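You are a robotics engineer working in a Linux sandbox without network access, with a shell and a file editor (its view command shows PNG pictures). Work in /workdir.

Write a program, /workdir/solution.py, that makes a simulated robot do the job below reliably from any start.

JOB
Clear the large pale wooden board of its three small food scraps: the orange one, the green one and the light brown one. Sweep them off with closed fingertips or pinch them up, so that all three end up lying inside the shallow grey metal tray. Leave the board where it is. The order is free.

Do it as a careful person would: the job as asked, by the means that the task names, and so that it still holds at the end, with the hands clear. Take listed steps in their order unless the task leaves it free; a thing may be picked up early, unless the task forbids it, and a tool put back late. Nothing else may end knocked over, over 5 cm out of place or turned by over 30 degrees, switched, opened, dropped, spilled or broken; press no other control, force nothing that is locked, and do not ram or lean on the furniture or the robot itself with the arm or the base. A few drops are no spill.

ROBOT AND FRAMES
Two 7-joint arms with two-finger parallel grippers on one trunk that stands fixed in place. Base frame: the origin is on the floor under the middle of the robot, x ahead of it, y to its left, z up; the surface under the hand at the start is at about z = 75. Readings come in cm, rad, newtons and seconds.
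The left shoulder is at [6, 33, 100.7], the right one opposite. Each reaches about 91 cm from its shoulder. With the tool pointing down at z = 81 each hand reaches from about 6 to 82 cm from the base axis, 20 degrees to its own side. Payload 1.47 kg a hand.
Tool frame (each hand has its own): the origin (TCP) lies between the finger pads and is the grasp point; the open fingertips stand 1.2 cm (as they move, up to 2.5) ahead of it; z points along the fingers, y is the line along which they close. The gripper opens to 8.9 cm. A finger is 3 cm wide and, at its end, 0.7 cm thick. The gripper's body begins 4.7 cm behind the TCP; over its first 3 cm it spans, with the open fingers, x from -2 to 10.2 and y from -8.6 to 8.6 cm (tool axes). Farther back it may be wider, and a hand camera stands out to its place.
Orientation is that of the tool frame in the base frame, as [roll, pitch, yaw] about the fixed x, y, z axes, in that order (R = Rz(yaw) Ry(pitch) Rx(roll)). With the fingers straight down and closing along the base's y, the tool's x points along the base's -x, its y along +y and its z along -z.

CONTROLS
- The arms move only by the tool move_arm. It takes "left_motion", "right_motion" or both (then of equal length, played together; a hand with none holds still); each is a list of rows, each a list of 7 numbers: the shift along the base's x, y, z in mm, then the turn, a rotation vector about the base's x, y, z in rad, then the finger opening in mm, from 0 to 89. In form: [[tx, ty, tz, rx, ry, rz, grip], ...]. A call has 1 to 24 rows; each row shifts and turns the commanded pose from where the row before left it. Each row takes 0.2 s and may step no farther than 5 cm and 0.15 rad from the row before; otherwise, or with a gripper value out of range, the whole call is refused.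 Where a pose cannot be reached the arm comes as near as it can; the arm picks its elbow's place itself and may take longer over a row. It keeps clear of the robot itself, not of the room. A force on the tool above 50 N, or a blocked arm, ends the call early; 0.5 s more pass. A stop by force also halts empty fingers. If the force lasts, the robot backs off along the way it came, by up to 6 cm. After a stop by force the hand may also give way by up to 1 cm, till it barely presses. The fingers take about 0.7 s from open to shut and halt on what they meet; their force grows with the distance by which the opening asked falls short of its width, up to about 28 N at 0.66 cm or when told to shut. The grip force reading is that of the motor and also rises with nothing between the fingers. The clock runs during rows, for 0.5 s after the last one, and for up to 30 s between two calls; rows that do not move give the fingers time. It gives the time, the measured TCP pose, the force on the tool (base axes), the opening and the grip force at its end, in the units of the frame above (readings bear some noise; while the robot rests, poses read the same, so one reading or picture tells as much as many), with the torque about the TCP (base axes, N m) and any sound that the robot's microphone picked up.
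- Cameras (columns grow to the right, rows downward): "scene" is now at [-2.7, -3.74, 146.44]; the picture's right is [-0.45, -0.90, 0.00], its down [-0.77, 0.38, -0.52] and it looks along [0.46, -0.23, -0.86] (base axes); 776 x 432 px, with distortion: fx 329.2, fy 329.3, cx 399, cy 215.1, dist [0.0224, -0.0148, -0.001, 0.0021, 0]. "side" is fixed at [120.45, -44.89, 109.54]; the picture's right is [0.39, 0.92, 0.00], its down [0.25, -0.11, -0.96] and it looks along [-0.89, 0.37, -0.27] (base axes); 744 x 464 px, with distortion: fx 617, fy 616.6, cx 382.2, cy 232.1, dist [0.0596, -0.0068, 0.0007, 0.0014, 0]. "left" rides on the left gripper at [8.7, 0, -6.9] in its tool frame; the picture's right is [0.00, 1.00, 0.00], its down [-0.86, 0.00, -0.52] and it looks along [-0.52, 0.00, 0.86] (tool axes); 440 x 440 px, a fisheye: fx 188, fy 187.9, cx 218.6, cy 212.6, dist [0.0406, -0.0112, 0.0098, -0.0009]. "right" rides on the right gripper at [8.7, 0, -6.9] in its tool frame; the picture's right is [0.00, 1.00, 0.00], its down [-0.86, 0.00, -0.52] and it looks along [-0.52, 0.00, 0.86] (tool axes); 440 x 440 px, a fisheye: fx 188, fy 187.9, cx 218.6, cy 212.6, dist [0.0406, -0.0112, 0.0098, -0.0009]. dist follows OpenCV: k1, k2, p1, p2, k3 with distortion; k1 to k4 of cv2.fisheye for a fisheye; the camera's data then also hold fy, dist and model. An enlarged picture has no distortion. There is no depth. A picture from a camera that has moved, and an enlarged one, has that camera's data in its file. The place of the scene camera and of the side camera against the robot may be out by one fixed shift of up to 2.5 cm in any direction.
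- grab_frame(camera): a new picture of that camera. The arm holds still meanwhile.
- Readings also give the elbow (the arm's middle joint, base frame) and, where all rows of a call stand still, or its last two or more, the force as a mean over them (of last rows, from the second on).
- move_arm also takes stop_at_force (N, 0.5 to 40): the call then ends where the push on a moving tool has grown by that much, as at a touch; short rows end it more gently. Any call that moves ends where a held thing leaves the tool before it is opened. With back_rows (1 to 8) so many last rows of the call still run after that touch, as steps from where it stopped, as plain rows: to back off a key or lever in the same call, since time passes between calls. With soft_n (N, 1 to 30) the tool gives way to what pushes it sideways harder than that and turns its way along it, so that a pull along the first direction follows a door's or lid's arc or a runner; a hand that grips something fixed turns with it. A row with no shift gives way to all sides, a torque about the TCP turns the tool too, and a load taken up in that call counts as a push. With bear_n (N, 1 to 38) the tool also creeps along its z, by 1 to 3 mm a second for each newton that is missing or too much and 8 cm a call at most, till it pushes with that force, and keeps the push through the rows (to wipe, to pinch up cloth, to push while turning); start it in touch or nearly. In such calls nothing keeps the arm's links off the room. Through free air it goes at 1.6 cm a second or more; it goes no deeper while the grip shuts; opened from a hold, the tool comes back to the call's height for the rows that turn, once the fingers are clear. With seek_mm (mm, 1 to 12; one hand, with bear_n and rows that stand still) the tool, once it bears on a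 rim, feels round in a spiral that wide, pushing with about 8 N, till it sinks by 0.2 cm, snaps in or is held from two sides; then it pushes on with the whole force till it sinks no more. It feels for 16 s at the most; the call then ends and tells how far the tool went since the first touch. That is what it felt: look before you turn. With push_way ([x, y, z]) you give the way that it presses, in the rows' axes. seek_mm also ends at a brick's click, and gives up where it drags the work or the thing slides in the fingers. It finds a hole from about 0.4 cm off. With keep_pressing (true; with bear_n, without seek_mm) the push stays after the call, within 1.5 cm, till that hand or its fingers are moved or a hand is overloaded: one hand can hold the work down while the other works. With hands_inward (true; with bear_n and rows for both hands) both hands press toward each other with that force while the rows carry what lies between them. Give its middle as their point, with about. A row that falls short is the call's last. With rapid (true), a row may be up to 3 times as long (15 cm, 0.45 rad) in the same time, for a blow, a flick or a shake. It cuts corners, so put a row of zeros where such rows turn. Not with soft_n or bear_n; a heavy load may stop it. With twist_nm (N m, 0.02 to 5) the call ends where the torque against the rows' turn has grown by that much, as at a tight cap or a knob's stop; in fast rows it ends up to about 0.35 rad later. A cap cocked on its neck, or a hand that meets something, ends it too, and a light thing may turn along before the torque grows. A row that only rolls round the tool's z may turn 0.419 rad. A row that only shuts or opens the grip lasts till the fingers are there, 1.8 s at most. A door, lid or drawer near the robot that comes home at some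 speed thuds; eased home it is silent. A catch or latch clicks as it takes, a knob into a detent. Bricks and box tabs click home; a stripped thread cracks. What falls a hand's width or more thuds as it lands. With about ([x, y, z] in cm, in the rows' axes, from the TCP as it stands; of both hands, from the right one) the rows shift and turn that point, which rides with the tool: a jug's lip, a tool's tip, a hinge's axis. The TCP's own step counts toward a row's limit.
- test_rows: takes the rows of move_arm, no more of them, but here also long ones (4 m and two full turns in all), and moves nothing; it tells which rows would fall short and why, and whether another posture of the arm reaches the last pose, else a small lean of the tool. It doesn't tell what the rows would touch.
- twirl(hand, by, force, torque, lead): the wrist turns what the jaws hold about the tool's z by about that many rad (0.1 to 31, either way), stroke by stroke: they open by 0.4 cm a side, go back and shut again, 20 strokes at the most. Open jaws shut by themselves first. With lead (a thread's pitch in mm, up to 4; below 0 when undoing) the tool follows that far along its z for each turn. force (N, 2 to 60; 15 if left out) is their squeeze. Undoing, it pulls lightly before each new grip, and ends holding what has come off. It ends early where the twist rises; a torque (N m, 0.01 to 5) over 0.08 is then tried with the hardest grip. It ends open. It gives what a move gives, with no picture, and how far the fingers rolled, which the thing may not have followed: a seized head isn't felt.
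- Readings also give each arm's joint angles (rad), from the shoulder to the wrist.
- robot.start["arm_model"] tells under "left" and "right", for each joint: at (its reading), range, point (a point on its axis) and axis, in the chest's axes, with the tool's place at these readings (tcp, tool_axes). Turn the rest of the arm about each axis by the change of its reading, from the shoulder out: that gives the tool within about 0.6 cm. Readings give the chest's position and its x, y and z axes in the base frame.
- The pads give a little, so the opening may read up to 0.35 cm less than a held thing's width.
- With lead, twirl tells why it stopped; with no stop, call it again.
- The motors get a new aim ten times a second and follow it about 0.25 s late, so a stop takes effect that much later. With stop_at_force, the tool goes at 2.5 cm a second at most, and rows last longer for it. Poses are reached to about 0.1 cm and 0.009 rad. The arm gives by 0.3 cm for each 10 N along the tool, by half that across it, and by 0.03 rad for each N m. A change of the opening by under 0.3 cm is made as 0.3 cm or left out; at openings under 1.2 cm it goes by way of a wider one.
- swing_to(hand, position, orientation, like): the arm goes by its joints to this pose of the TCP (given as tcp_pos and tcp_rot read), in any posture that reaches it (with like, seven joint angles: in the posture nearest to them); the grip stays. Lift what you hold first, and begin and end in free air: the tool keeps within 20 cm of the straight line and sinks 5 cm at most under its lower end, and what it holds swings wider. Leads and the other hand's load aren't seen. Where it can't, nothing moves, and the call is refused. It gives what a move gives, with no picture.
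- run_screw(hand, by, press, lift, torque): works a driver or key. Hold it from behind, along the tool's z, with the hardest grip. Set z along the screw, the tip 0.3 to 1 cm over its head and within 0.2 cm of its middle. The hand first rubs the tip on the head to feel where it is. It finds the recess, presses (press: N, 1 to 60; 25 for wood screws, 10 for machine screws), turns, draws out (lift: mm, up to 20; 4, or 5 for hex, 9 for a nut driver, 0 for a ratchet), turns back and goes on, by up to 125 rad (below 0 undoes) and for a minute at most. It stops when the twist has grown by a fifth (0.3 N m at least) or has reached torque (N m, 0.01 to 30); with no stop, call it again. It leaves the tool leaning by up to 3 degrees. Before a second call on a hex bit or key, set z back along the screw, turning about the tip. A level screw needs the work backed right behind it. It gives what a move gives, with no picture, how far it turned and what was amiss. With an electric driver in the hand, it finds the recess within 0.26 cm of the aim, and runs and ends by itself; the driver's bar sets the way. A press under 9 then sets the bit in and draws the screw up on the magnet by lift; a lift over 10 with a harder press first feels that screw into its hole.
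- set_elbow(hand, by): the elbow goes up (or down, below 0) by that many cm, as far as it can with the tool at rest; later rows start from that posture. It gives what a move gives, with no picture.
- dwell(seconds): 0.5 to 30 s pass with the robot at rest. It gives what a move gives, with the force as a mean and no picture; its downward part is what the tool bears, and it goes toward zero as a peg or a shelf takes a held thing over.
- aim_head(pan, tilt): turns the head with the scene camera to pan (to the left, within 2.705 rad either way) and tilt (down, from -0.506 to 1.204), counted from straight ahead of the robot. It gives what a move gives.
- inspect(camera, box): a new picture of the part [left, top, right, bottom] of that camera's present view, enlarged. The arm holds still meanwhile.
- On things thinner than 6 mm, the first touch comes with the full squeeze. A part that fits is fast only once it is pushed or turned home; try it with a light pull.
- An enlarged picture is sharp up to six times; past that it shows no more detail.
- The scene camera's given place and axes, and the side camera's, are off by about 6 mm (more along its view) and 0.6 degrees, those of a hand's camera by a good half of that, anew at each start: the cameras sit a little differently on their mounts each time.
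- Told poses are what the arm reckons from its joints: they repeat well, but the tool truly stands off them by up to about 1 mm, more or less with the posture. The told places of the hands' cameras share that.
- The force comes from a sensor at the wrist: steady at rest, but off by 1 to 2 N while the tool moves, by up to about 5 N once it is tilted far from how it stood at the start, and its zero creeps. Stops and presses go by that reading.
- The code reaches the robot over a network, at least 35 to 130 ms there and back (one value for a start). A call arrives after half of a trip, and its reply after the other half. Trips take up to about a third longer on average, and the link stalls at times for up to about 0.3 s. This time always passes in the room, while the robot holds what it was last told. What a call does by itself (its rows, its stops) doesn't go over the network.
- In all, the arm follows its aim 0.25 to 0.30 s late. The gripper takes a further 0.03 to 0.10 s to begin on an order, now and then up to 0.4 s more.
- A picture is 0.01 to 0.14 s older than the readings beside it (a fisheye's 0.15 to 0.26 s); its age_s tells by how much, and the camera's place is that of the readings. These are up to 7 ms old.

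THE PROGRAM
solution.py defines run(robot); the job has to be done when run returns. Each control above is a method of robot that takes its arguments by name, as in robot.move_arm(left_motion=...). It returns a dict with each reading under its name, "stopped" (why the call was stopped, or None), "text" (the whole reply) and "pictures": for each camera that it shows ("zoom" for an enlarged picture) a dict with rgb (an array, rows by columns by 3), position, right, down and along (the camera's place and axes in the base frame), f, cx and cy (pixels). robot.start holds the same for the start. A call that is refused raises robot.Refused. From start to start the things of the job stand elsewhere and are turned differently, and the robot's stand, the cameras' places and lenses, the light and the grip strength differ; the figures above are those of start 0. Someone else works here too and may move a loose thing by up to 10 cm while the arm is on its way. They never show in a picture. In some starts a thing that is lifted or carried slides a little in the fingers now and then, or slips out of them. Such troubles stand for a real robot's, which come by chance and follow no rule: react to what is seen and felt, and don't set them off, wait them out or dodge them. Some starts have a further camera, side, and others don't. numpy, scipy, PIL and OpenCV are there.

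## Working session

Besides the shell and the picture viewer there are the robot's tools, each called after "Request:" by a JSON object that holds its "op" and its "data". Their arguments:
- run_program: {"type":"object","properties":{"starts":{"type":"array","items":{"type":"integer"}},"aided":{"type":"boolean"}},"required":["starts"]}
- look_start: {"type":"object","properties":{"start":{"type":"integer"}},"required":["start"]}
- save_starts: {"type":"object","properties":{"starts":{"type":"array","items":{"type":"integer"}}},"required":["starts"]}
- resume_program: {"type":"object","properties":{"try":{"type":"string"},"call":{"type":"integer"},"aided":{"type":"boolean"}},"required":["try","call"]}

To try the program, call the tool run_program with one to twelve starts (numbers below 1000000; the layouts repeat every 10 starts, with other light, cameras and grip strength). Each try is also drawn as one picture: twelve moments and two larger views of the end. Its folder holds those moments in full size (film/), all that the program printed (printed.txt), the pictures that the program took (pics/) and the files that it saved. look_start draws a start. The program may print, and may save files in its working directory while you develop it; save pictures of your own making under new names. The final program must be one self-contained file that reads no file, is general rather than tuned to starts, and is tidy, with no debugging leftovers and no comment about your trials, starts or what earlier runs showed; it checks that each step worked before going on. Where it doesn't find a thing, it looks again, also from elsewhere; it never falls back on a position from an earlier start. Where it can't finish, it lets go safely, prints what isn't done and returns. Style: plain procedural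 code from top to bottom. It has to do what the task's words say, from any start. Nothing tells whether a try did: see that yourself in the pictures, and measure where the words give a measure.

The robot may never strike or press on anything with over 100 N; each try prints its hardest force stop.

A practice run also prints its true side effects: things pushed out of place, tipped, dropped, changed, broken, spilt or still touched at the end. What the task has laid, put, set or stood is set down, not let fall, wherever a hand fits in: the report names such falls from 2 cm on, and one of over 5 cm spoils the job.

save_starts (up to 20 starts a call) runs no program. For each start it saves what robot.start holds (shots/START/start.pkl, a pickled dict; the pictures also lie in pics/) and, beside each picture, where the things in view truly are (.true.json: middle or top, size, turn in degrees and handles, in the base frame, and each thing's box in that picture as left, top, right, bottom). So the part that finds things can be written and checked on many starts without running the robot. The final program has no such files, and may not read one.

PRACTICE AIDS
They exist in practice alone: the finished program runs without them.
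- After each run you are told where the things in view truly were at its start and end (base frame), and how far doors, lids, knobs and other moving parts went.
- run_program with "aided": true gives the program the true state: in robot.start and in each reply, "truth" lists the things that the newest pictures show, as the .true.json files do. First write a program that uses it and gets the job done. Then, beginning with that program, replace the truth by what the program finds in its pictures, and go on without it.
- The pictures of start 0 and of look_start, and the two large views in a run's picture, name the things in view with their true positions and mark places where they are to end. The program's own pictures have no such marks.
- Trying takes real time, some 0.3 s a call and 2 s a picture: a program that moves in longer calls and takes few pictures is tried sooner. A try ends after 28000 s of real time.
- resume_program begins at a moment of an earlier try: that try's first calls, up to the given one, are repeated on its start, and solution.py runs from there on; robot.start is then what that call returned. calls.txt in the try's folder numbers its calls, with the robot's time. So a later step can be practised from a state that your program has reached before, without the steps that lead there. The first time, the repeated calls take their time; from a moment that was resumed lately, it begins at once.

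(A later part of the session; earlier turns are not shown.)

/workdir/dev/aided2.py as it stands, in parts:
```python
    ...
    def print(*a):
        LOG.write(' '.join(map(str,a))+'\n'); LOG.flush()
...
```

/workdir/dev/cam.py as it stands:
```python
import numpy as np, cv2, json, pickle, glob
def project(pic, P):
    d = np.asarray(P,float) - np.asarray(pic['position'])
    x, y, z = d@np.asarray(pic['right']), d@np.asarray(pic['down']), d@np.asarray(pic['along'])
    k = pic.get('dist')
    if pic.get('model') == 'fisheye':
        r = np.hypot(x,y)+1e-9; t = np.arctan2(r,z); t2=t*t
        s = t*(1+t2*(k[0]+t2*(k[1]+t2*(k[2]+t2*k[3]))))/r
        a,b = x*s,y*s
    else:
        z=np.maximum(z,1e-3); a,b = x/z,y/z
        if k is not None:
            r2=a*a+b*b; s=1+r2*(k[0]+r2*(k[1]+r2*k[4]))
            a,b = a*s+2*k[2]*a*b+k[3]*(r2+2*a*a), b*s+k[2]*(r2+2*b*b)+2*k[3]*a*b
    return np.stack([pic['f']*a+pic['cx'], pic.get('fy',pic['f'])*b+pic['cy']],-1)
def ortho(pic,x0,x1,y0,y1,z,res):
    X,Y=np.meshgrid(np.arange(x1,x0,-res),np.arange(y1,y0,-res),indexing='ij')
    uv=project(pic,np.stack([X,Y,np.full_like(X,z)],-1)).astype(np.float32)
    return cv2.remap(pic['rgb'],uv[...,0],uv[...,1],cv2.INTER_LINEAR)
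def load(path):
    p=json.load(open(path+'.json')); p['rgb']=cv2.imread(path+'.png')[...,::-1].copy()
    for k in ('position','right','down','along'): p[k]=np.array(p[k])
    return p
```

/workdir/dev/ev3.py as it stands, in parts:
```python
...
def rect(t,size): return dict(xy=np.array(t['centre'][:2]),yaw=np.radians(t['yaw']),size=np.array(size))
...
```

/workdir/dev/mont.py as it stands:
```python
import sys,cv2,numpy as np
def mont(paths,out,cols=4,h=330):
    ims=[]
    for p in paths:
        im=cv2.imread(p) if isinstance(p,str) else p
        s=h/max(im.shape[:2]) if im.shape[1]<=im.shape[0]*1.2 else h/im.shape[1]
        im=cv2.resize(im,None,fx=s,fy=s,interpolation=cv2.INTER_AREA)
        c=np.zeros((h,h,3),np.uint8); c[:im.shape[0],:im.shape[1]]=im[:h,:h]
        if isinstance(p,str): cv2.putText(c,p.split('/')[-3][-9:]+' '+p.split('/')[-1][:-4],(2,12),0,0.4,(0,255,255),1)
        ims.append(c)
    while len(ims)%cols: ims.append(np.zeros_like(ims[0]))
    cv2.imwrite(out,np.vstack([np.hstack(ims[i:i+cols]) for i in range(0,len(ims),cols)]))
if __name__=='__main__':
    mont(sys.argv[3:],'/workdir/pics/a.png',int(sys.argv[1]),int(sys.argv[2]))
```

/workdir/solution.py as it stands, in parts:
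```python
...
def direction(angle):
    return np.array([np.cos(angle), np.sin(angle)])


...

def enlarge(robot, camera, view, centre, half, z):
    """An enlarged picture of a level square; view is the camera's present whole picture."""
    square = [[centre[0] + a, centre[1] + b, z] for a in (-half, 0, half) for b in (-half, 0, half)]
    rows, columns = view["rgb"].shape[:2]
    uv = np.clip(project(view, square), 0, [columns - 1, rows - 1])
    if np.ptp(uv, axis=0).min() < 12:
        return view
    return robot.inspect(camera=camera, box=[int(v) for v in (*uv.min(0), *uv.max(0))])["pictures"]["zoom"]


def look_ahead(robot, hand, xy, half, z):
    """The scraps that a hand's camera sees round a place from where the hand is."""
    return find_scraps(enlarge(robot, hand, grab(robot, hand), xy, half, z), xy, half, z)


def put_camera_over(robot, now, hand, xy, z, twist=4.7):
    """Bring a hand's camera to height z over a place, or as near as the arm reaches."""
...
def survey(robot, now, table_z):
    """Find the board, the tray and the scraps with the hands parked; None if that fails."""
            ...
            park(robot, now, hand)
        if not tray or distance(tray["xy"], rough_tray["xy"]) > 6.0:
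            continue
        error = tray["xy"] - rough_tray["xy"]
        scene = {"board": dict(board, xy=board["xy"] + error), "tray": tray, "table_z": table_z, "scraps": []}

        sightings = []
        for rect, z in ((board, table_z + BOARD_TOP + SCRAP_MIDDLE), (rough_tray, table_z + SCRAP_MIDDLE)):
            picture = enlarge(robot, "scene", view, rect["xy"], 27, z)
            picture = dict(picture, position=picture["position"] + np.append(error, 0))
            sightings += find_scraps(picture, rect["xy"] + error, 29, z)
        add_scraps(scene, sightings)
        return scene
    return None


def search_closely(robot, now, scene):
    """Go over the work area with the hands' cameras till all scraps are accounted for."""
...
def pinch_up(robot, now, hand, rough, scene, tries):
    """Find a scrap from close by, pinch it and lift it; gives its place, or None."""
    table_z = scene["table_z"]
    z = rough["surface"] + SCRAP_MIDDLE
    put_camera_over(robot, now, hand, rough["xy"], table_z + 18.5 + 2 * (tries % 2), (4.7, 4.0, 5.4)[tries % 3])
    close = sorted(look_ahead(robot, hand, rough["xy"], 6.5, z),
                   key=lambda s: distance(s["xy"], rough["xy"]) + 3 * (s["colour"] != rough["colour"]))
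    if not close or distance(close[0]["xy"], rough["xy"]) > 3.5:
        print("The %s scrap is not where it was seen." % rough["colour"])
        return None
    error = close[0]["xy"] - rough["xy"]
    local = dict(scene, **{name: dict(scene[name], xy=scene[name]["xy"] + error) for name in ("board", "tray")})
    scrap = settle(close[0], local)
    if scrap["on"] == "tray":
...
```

View /workdir/runs/007_start100/film.png

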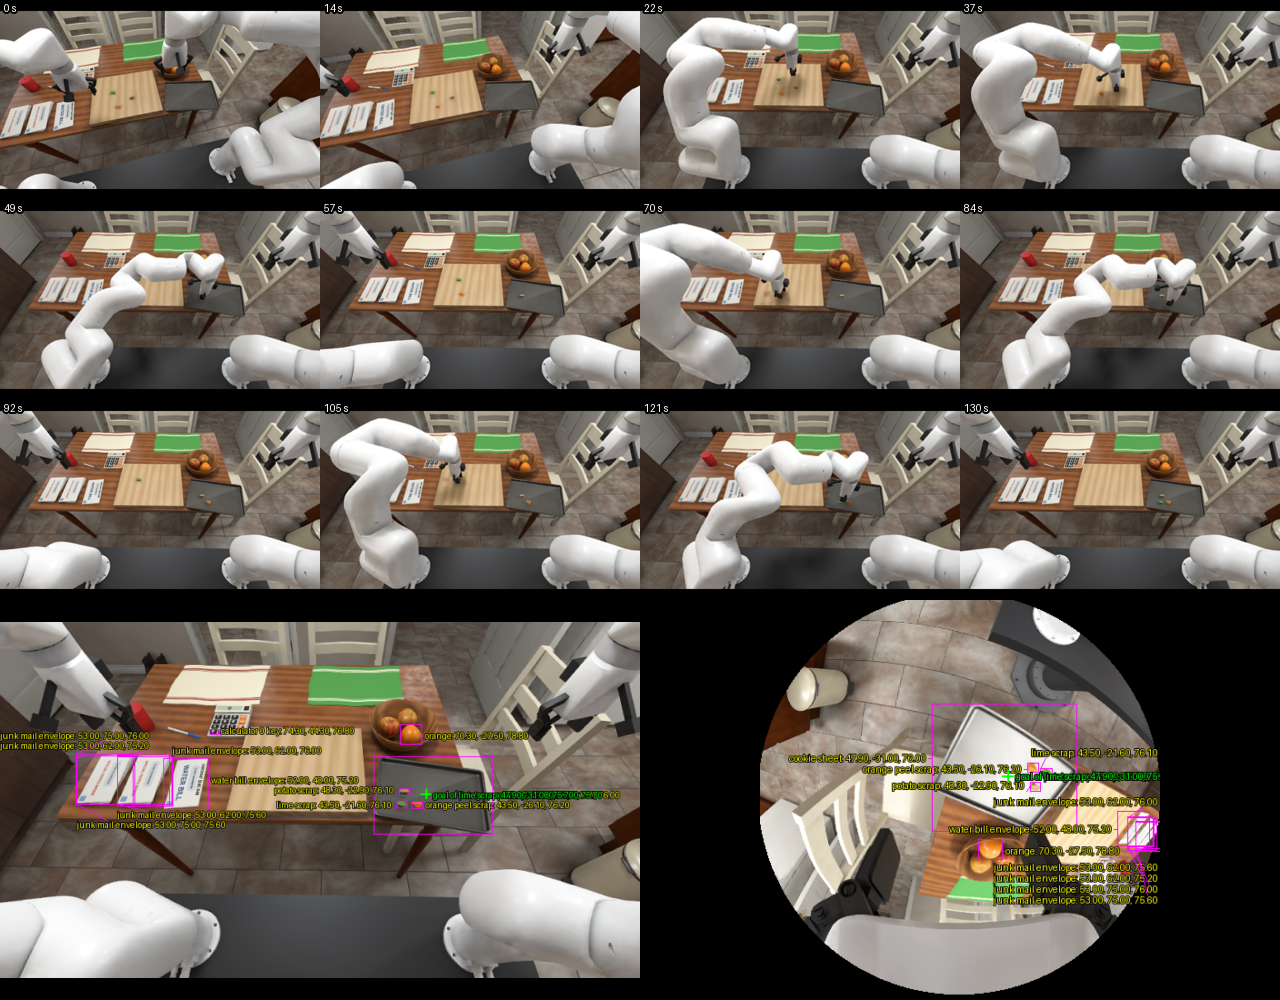

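```bash
cd /workdir; cut -c1-130 runs/007_start100/calls.txt | head -80; ls runs/007_start100/pics | grep png | tr '\n' ' '
```

```text
1 6.4 s swing_to
2 7.8 s move_arm
3 14.3 s swing_to
4 15.6 s aim_head
5 15.7 s grab_frame
6 17.1 s grab_frame
7 17.4 s inspect
8 18.1 s inspect
9 21.8 s move_arm
10 26.0 s move_arm
11 27.5 s move_arm
12 29.4 s move_arm
13 29.5 s grab_frame
14 29.7 s inspect
15 32.0 s move_arm
16 32.1 s grab_frame
17 32.3 s inspect
18 36.5 s move_arm
19 38.4 s move_arm
20 39.9 s move_arm
21 43.3 s move_arm
22 43.5 s grab_frame
23 47.2 s move_arm
24 48.9 s move_arm
25 50.4 s move_arm
26 51.9 s move_arm
27 56.4 s move_arm
28 56.5 s grab_frame
29 57.9 s grab_frame
30 58.2 s inspect
31 58.9 s inspect
32 63.1 s move_arm
33 63.2 s grab_frame
34 63.4 s inspect
35 65.1 s move_arm
36 65.2 s grab_frame
37 65.4 s inspect
38 69.6 s move_arm
39 71.5 s move_arm
40 73.0 s move_arm
41 77.6 s move_arm
42 77.7 s grab_frame
43 80.2 s move_arm
44 81.1 s move_arm
45 82.5 s move_arm
46 84.2 s move_arm
47 85.6 s move_arm
48 87.1 s move_arm
49 91.6 s move_arm
50 91.8 s grab_frame
51 93.7 s grab_frame
52 94.0 s inspect
53 94.8 s inspect
54 98.9 s move_arm
55 99.0 s grab_frame
56 99.2 s inspect
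57 100.9 s move_arm
58 101.0 s grab_frame
59 101.2 s inspect
60 105.4 s move_arm
61 107.2 s move_arm
62 108.7 s move_arm
63 113.4 s move_arm
64 113.5 s grab_frame
65 117.4 s move_arm
66 119.1 s move_arm
67 120.5 s move_arm
68 122.0 s move_arm
69 126.3 s move_arm
70 126.5 s grab_frame
71 128.4 s grab_frame
72 128.6 s inspect
73 129.5 s inspect
000_left.png 000_right.png 000_scene.png 000_side.png 007_scene.png 008_right.png 009_zoom.png 010_zoom.png 017_left.png 018_zoom.png 020_left.png 021_zoom.png 028_left.png 036_scene.png 037_right.png 038_zoom.png 039_zoom.png 042_left.png 043_zoom.png 045_left.png 046_zoom.png 053_left.png 063_scene.png 064_right.png 065_zoom.png 066_zoom.png 069_left.png 070_zoom.png 072_left.png 073_zoom.png 080_left.png 087_scene.png 088_right.png 089_zoom.png 090_zoom.png 
```

```bash
cd /workdir; P=runs/007_start100/pics; python3 dev/mont.py 4 340 $P/008_right.png $P/009_zoom.png $P/010_zoom.png $P/017_left.png $P/018_zoom.png $P/020_left.png $P/021_zoom.png $P/028_left.png $P/043_zoom.png $P/053_left.png $P/080_left.png $P/090_zoom.png
```

```text
(no output)
```

View /workdir/pics/a.png

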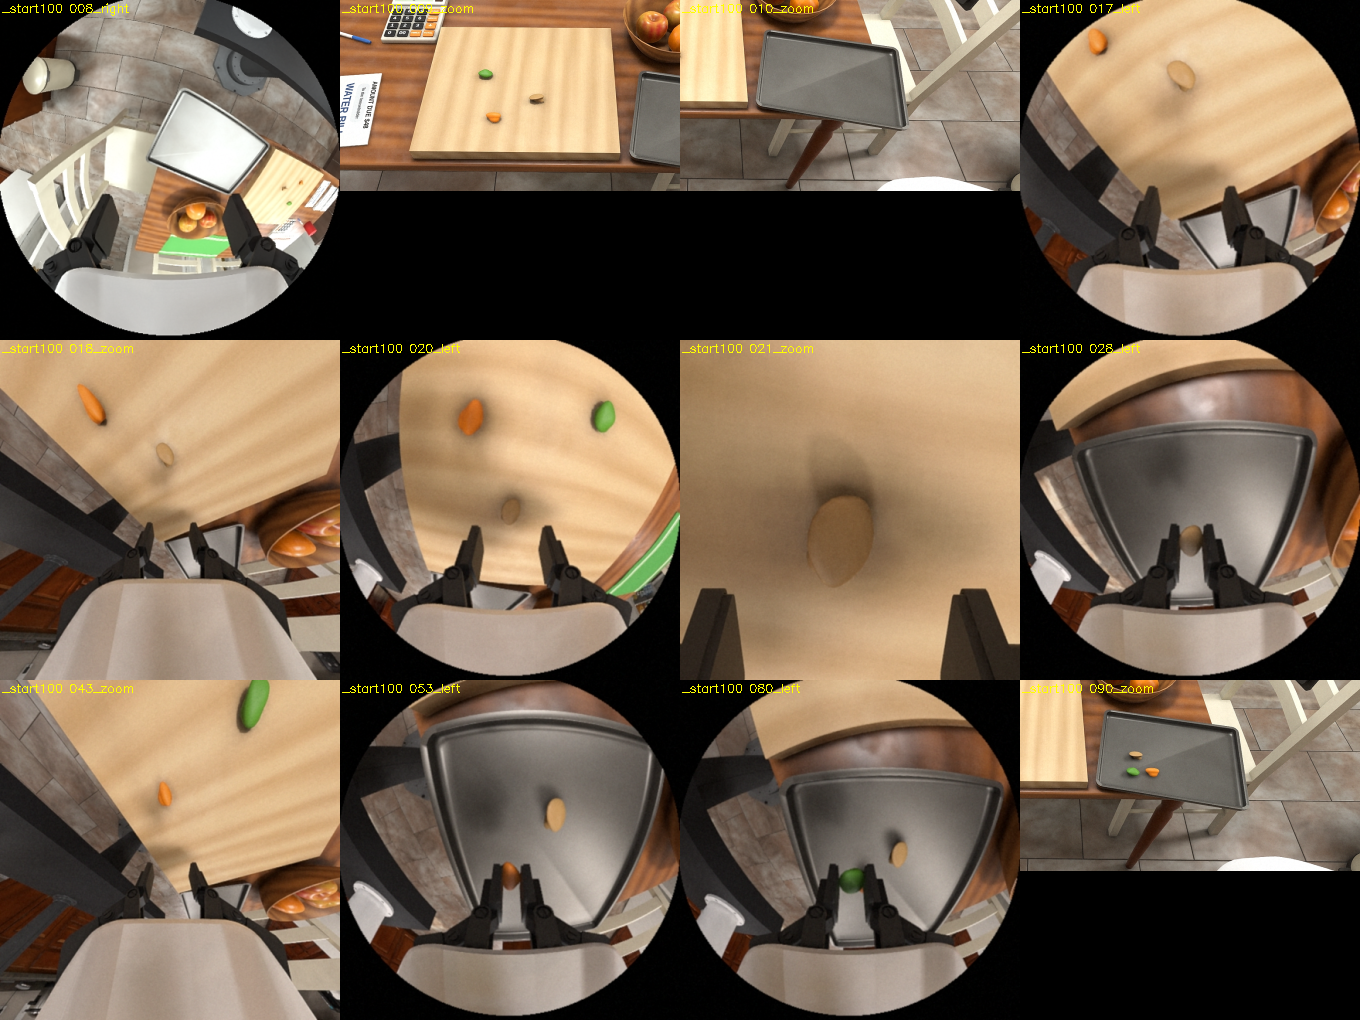

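```bash
cd /workdir; P=runs/007_start100/pics; for f in 017_left 018_zoom 020_left 021_zoom 009_zoom; do python3 -c "
import json,cv2,numpy as np
p=json.load(open('$P/$f.json')); print('$f',cv2.imread('$P/$f.png').shape,{k:(np.round(v,2).tolist() if not isinstance(v,str) else v) for k,v in p.items()})"; done
python3 - <<'E'
import sys; sys.path.insert(0,'/workdir/dev'); sys.path.insert(0,'/workdir')
from cam import *
import solution as S
v=load('/workdir/runs/007_start100/pics/017_left')
c=(52.7,6.6);half=6.5
sq=[[c[0]+a,c[1]+b,78.8] for a in (-half,0,half) for b in (-half,0,half)]
uv=S.project(v,sq); print(uv.min(0),uv.max(0))
v=load('/workdir/runs/007_start100/pics/020_left');half=4.5
sq=[[c[0]+a,c[1]+b,78.8] for a in (-half,0,half) for b in (-half,0,half)]
uv=S.project(v,sq); print(uv.min(0),uv.max(0))
E
```

```text
017_left (440, 440, 3) {'position': [52.76, 5.26, 93.57], 'right': [0.85, -0.52, 0.0], 'down': [-0.45, -0.73, 0.51], 'along': [-0.27, -0.44, -0.86], 'f': 188.0, 'cx': 218.6, 'cy': 212.6, 'fy': 187.9, 'dist': [0.04, -0.01, 0.01, -0.0], 'model': 'fisheye', 'age_s': 0.22}
018_zoom (440, 440, 3) {'position': [52.77, 5.27, 93.57], 'right': [0.85, -0.52, 0.0], 'down': [-0.45, -0.73, 0.51], 'along': [-0.27, -0.44, -0.86], 'f': 102.6, 'cx': 219.8, 'cy': 219.8, 'age_s': 0.22}
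020_left (440, 440, 3) {'position': [51.21, 15.22, 91.9], 'right': [0.98, 0.17, 0.0], 'down': [0.15, -0.84, 0.52], 'along': [0.09, -0.51, -0.85], 'f': 188.0, 'cx': 218.6, 'cy': 212.6, 'fy': 187.9, 'dist': [0.04, -0.01, 0.01, -0.0], 'model': 'fisheye', 'age_s': 0.25}
021_zoom (440, 440, 3) {'position': [51.21, 15.21, 91.9], 'right': [0.98, 0.17, 0.0], 'down': [0.15, -0.84, 0.52], 'along': [0.09, -0.51, -0.85], 'f': 651.7, 'cx': 198.7, 'cy': 224.2, 'age_s': 0.23}
009_zoom (436, 776, 3) {'position': [-1.4, 0.0, 146.86], 'right': [0.0, -1.0, 0.0], 'down': [-0.83, 0.0, -0.56], 'along': [0.56, 0.0, -0.83], 'f': 931.3, 'cx': 509.1, 'cy': 306.5, 'age_s': 0.03}
[ 97.82523847 -11.22561056] [318.18398639 203.20499963]
[164.28816851 159.94970358] [285.23436545 262.5885382 ]
```

```bash
cd /workdir; python3 - <<'E'
s=open('solution.py').read()
old=s[s.index('def enlarge('):s.index('def look_ahead(')]
new='''def enlarge(robot, camera, view, centre, radius, z):
    """An enlarged picture of a level disc; view is the camera's present whole picture."""
    rim = [[*(centre + radius * direction(angle)), z] for angle in np.arange(16) * np.pi / 8]
    rows, columns = view["rgb"].shape[:2]
    uv = np.clip(project(view, rim), 0, [columns - 1, rows - 1])
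    if np.ptp(uv, axis=0).min() < 12:
        return view
    return robot.inspect(camera=camera, box=[int(v) for v in (*uv.min(0), *uv.max(0))])["pictures"]["zoom"]


'''
s=s.replace(old,new)
s=s.replace('look_ahead(robot, hand, rough["xy"], 6.5, z)','look_ahead(robot, hand, rough["xy"], 6.0, z)')
s=s.replace('picture = enlarge(robot, "scene", view, rect["xy"], 27, z)','picture = enlarge(robot, "scene", view, rect["xy"], 29, z)')
open('dev/master.py','w').write(s)
E
cat > dev/tail_collect.py <<'E'


import pickle
def run(robot):
    now = dict(robot.start)
    truth = {t['name']: t for t in robot.start['truth']}
    log = []
    g = globals()
    real_find = g['find_scraps']
    def spy(picture, centre, half, z):
        log.append(dict(picture=picture, centre=np.array(centre), half=half, z=z))
        return []
    g['find_scraps'] = spy
    scene = survey(robot, now, 75.0)
    print('joints', np.round(now['left_joint angles'], 2), np.round(now['right_joint angles'], 2))
    search_closely(robot, now, scene)
    for name in ('potato scrap', 'orange peel scrap'):
        xy = np.array(truth[name]['centre'][:2]) + np.random.uniform(-1.5, 1.5, 2)
        put_camera_over(robot, now, 'left', xy, 93.5)
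        look_ahead(robot, 'left', xy, 6.0, 78.8)
    pickle.dump(dict(log=log, truth=truth, scene=scene), open('log.pkl', 'wb'))
E
cat > dev/mk.sh <<'E'
#!/bin/sh
# usage: dev/mk.sh [tail]
cd /workdir
if [ -n "$1" ]; then cat dev/master.py dev/tail_$1.py > solution.py; else cp dev/master.py solution.py; fi
python3 -c "import ast;ast.parse(open('/workdir/solution.py').read())" && echo built $1
E
chmod +x dev/mk.sh; dev/mk.sh collect; python3 -c "
import pickle;s=pickle.load(open('shots/0/start.pkl','rb'));print(s.keys())"; head -c 600 runs/004_start4/truth.jsonl
```

```text
built collect
dict_keys(['stopped', 'text', 'time_s', 'left_tcp_pos', 'left_tcp_rot', 'left_ft_force', 'left_moment', 'left_opening', 'left_gripper_force', 'left_joint angles', 'left_elbow', 'right_tcp_pos', 'right_tcp_rot', 'right_ft_force', 'right_moment', 'right_opening', 'right_gripper_force', 'right_joint angles', 'right_elbow', 'chest position', 'chest axes', 'head pan, tilt', 'pictures', 'arm_model'])
{"t": 0.0, "cams": ["scene", "right", "left", "side"], "truth": [{"name": "orange peel scrap", "centre": [42.5, 20.5, 78.8], "size": [3.4, 2.4, 1.6], "yaw": 90.0, "tilt": 5, "foot_top_z": [77.8, 79.7]}, {"name": "cookie sheet", "centre": [42.6, -26.2, 76.0], "size": [23.0, 33.0, 2.0], "yaw": 9.0, "tilt": 0, "foot_top_z": [75.0, 77.0]}, {"name": "potato scrap", "centre": [47.7, 11.6, 78.7], "size": [3.4, 2.4, 1.6], "yaw": 91.0, "tilt": 13, "foot_top_z": [77.5, 79.9]}, {"name": "lime scrap", "centre": [54.4, 23.4, 78.7], "size": [3.4, 2.4, 1.6], "yaw": 90.0, "tilt": 8, "foot_top_z": [77.6, 79.8]
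```

Request:
{"op": "run_program", "data": {"starts": [201,203,205], "aided": true}}

```text
start 201: the program ran to its end; ended at 51 s after 47 calls; force stops 0; side effects: none; picture: runs/008_start201/film.png
truly, at the start (base frame, cm): orange peel scrap middle [47.5, 20.5, 78.8], turned 90.0 degrees; cookie sheet middle [45.4, -27.8, 76.0], turned 178.0 degrees; potato scrap middle [52.7, 11.6, 78.7], turned 91.0 degrees; lime scrap middle [59.4, 23.4, 78.7], turned 90.0 degrees; orange middle [70.3, -22.5, 78.8]; spare shelf board middle [57.5, 15.5, 76.5], turned -180.0 degrees; apple middle [75.0, -15.3, 78.8], turned 90.0 degrees; fruit bowl middle [75.0, -20.0, 78.6], turned 90.0 degrees; apple middle [79.1, -22.3, 78.8], turned -170.0 degrees
truly, at the end (base frame, cm): orange peel scrap middle [47.5, 20.5, 78.8], turned 90.0 degrees; cookie sheet middle [45.4, -27.8, 76.0], turned 178.0 degrees; potato scrap middle [52.7, 11.6, 78.7], turned 91.0 degrees; lime scrap middle [59.4, 23.4, 78.7], turned 90.0 degrees; spare shelf board middle [57.5, 15.5, 76.5], turned -180.0 degrees; water bill envelope middle [52.0, 53.0, 75.2], turned 96.0 degrees; apple middle [75.0, -15.3, 78.8], turned 90.0 degrees; orange middle [70.3, -22.5, 78.8]
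truly, parts that move: calculator 00 key slides from 0 (shut) to 2 (open) mm: -0 at the start, -0 to -0 on the way, -0 at the end; calculator TOTAL key slides from 0 (shut) to 2 (open) mm: -0 at the start, -0 to -0 on the way, -0 at the end; calculator PLUS key slides from 0 (shut) to 2 (open) mm: -0 at the start, -0 to -0 on the way, -0 at the end; calculator MINUS key slides from 0 (shut) to 2 (open) mm: -0 at the start, -0 to -0 on the way, -0 at the end; calculator TIMES key slides from 0 (shut) to 2 (open) mm: -0 at the start, -0 to -0 on the way, -0 at the end; calculator CLEAR key slides from 0 (shut) to 2 (open) mm: -0 at the start, -0 to -0 on the way, -0 at the end; calculator 3 key slides from 0 (shut) to 2 (open) mm: -0 at the start, -0 to -0 on the way, -0 at the end; calculator 6 key slides from 0 (shut) to 2 (open) mm: -0 at the start, -0 to -0 on the way, -0 at the end
joints [-0.38 -0.32  0.03  2.04  0.01  1.42  2.5 ] [-0.32 -0.33 -0.02  2.05 -0.01  1.42  2.52]

start 203: the program ran to its end; ended at 52 s after 47 calls; force stops 0; side effects: none; picture: runs/008_start203/film.png
truly, at the start (base frame, cm): orange peel scrap middle [42.5, 25.5, 78.8], turned 90.0 degrees; cookie sheet middle [43.3, -23.9, 76.0], turned 9.0 degrees; potato scrap middle [47.7, 16.6, 78.7], turned 91.0 degrees; lime scrap middle [54.4, 28.4, 78.7], turned 90.0 degrees; orange middle [65.3, -17.5, 78.8]; apple middle [70.0, -10.3, 78.8], turned 90.0 degrees; spare shelf board middle [52.5, 20.5, 76.5], turned -180.0 degrees; fruit bowl middle [70.0, -15.0, 78.6], turned 90.0 degrees; apple middle [74.1, -17.3, 78.8], turned -170.0 degrees
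truly, at the end (base frame, cm): orange peel scrap middle [42.5, 25.5, 78.8], turned 90.0 degrees; cookie sheet middle [43.3, -23.9, 76.0], turned 9.0 degrees; potato scrap middle [47.7, 16.6, 78.7], turned 91.0 degrees; lime scrap middle [54.4, 28.4, 78.7], turned 90.0 degrees; spare shelf board middle [52.5, 20.5, 76.5], turned -180.0 degrees; apple middle [70.0, -10.3, 78.8], turned 90.0 degrees; water bill envelope middle [47.0, 58.0, 75.2], turned 96.0 degrees; orange middle [65.3, -17.5, 78.8]; fruit bowl middle [70.0, -15.0, 78.6], turned 90.0 degrees
truly, parts that move: calculator TOTAL key slides from 0 (shut) to 2 (open) mm: -0 at the start, -0 to -0 on the way, -0 at the end; calculator TIMES key slides from 0 (shut) to 2 (open) mm: -0 at the start, -0 to -0 on the way, -0 at the end; calculator 00 key slides from 0 (shut) to 2 (open) mm: -0 at the start, -0 to -0 on the way, -0 at the end; calculator 0 key slides from 0 (shut) to 2 (open) mm: -0 at the start, -0 to -0 on the way, -0 at the end; calculator PLUS key slides from 0 (shut) to 2 (open) mm: -0 at the start, -0 to -0 on the way, -0 at the end; calculator 3 key slides from 0 (shut) to 2 (open) mm: -0 at the start, -0 to -0 on the way, -0 at the end; calculator 2 key slides from 0 (shut) to 2 (open) mm: -0 at the start, -0 to -0 on the way, -0 at the end; calculator MINUS key slides from 0 (shut) to 2 (open) mm: -0 at the start, -0 to -0 on the way, -0 at the end
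joints [-0.34 -0.32 -0.    2.04  0.    1.42  2.51] [-0.39 -0.33  0.04  2.05  0.01  1.42  2.49]

start 205: the program ran to its end; ended at 57 s after 47 calls; force stops 0; side effects: none; picture: runs/008_start205/film.png
truly, at the start (base frame, cm): orange peel scrap middle [37.5, 20.5, 78.8], turned 90.0 degrees; cookie sheet middle [38.9, -27.7, 76.0], turned -89.0 degrees; potato scrap middle [42.7, 11.6, 78.7], turned 91.0 degrees; lime scrap middle [49.4, 23.4, 78.7], turned 90.0 degrees; spare shelf board middle [47.5, 15.5, 76.5], turned -180.0 degrees; calculator TOTAL key middle [64.3, 39.7, 76.8], slid to -0.0 (shut 0.0, open 0.2); calculator TIMES key middle [64.3, 42.9, 76.8], slid to -0.0 (shut 0.0, open 0.2); water bill envelope middle [42.0, 53.0, 75.2], turned 96.0 degrees; calculator PLUS key middle [67.0, 39.7, 76.8], slid to -0.0 (shut 0.0, open 0.2); calculator 00 key middle [64.3, 46.1, 76.8], slid to -0.0 (shut 0.0, open 0.2); calculator 3 key middle [67.0, 42.9, 76.8], slid to -0.0 (shut 0.0, open 0.2); calculator MINUS key middle [69.7, 39.7, 76.8], slid to -0.0 (shut 0.0, open 0.2); calculator 0 key middle [64.3, 49.3, 76.8], slid to -0.0 (shut 0.0, open 0.2); calculator 2 key middle [67.0, 46.1, 76.8], slid to -0.0 (shut 0.0, open 0.2); calculator 6 key middle [69.7, 42.9, 76.8], slid to -0.0 (shut 0.0, open 0.2); calculator 1 key middle [67.0, 49.3, 76.8], slid to -0.0 (shut 0.0, open 0.2)
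truly, at the end (base frame, cm): orange peel scrap middle [37.5, 20.5, 78.8], turned 90.0 degrees; cookie sheet middle [38.9, -27.7, 76.0], turned -89.0 degrees; potato scrap middle [42.7, 11.6, 78.7], turned 91.0 degrees; lime scrap middle [49.4, 23.4, 78.7], turned 90.0 degrees; spare shelf board middle [47.5, 15.5, 76.5], turned -180.0 degrees; orange middle [60.3, -22.5, 78.8]; apple middle [65.0, -15.3, 78.8], turned 90.0 degrees; calculator TOTAL key middle [64.3, 39.7, 76.8], slid to -0.0 (shut 0.0, open 0.2); water bill envelope middle [42.0, 53.0, 75.2], turned 96.0 degrees
truly, parts that move: calculator TOTAL key slides from 0 (shut) to 2 (open) mm: -0 at the start, -0 to -0 on the way, -0 at the end; calculator TIMES key slides from 0 (shut) to 2 (open) mm: -0 at the start, -0 to -0 on the way, -0 at the end; calculator PLUS key slides from 0 (shut) to 2 (open) mm: -0 at the start, -0 to -0 on the way, -0 at the end; calculator 00 key slides from 0 (shut) to 2 (open) mm: -0 at the start, -0 to -0 on the way, -0 at the end; calculator 3 key slides from 0 (shut) to 2 (open) mm: -0 at the start, -0 to -0 on the way, -0 at the end; calculator MINUS key slides from 0 (shut) to 2 (open) mm: -0 at the start, -0 to -0 on the way, -0 at the end; calculator 0 key slides from 0 (shut) to 2 (open) mm: -0 at the start, -0 to -0 on the way, -0 at the end; calculator 2 key slides from 0 (shut) to 2 (open) mm: -0 at the start, -0 to -0 on the way, -0 at the end
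joints [-0.33 -0.32 -0.01  2.05 -0.01  1.42  2.51] [-0.34 -0.33 -0.01  2.05 -0.    1.42  2.51]
```

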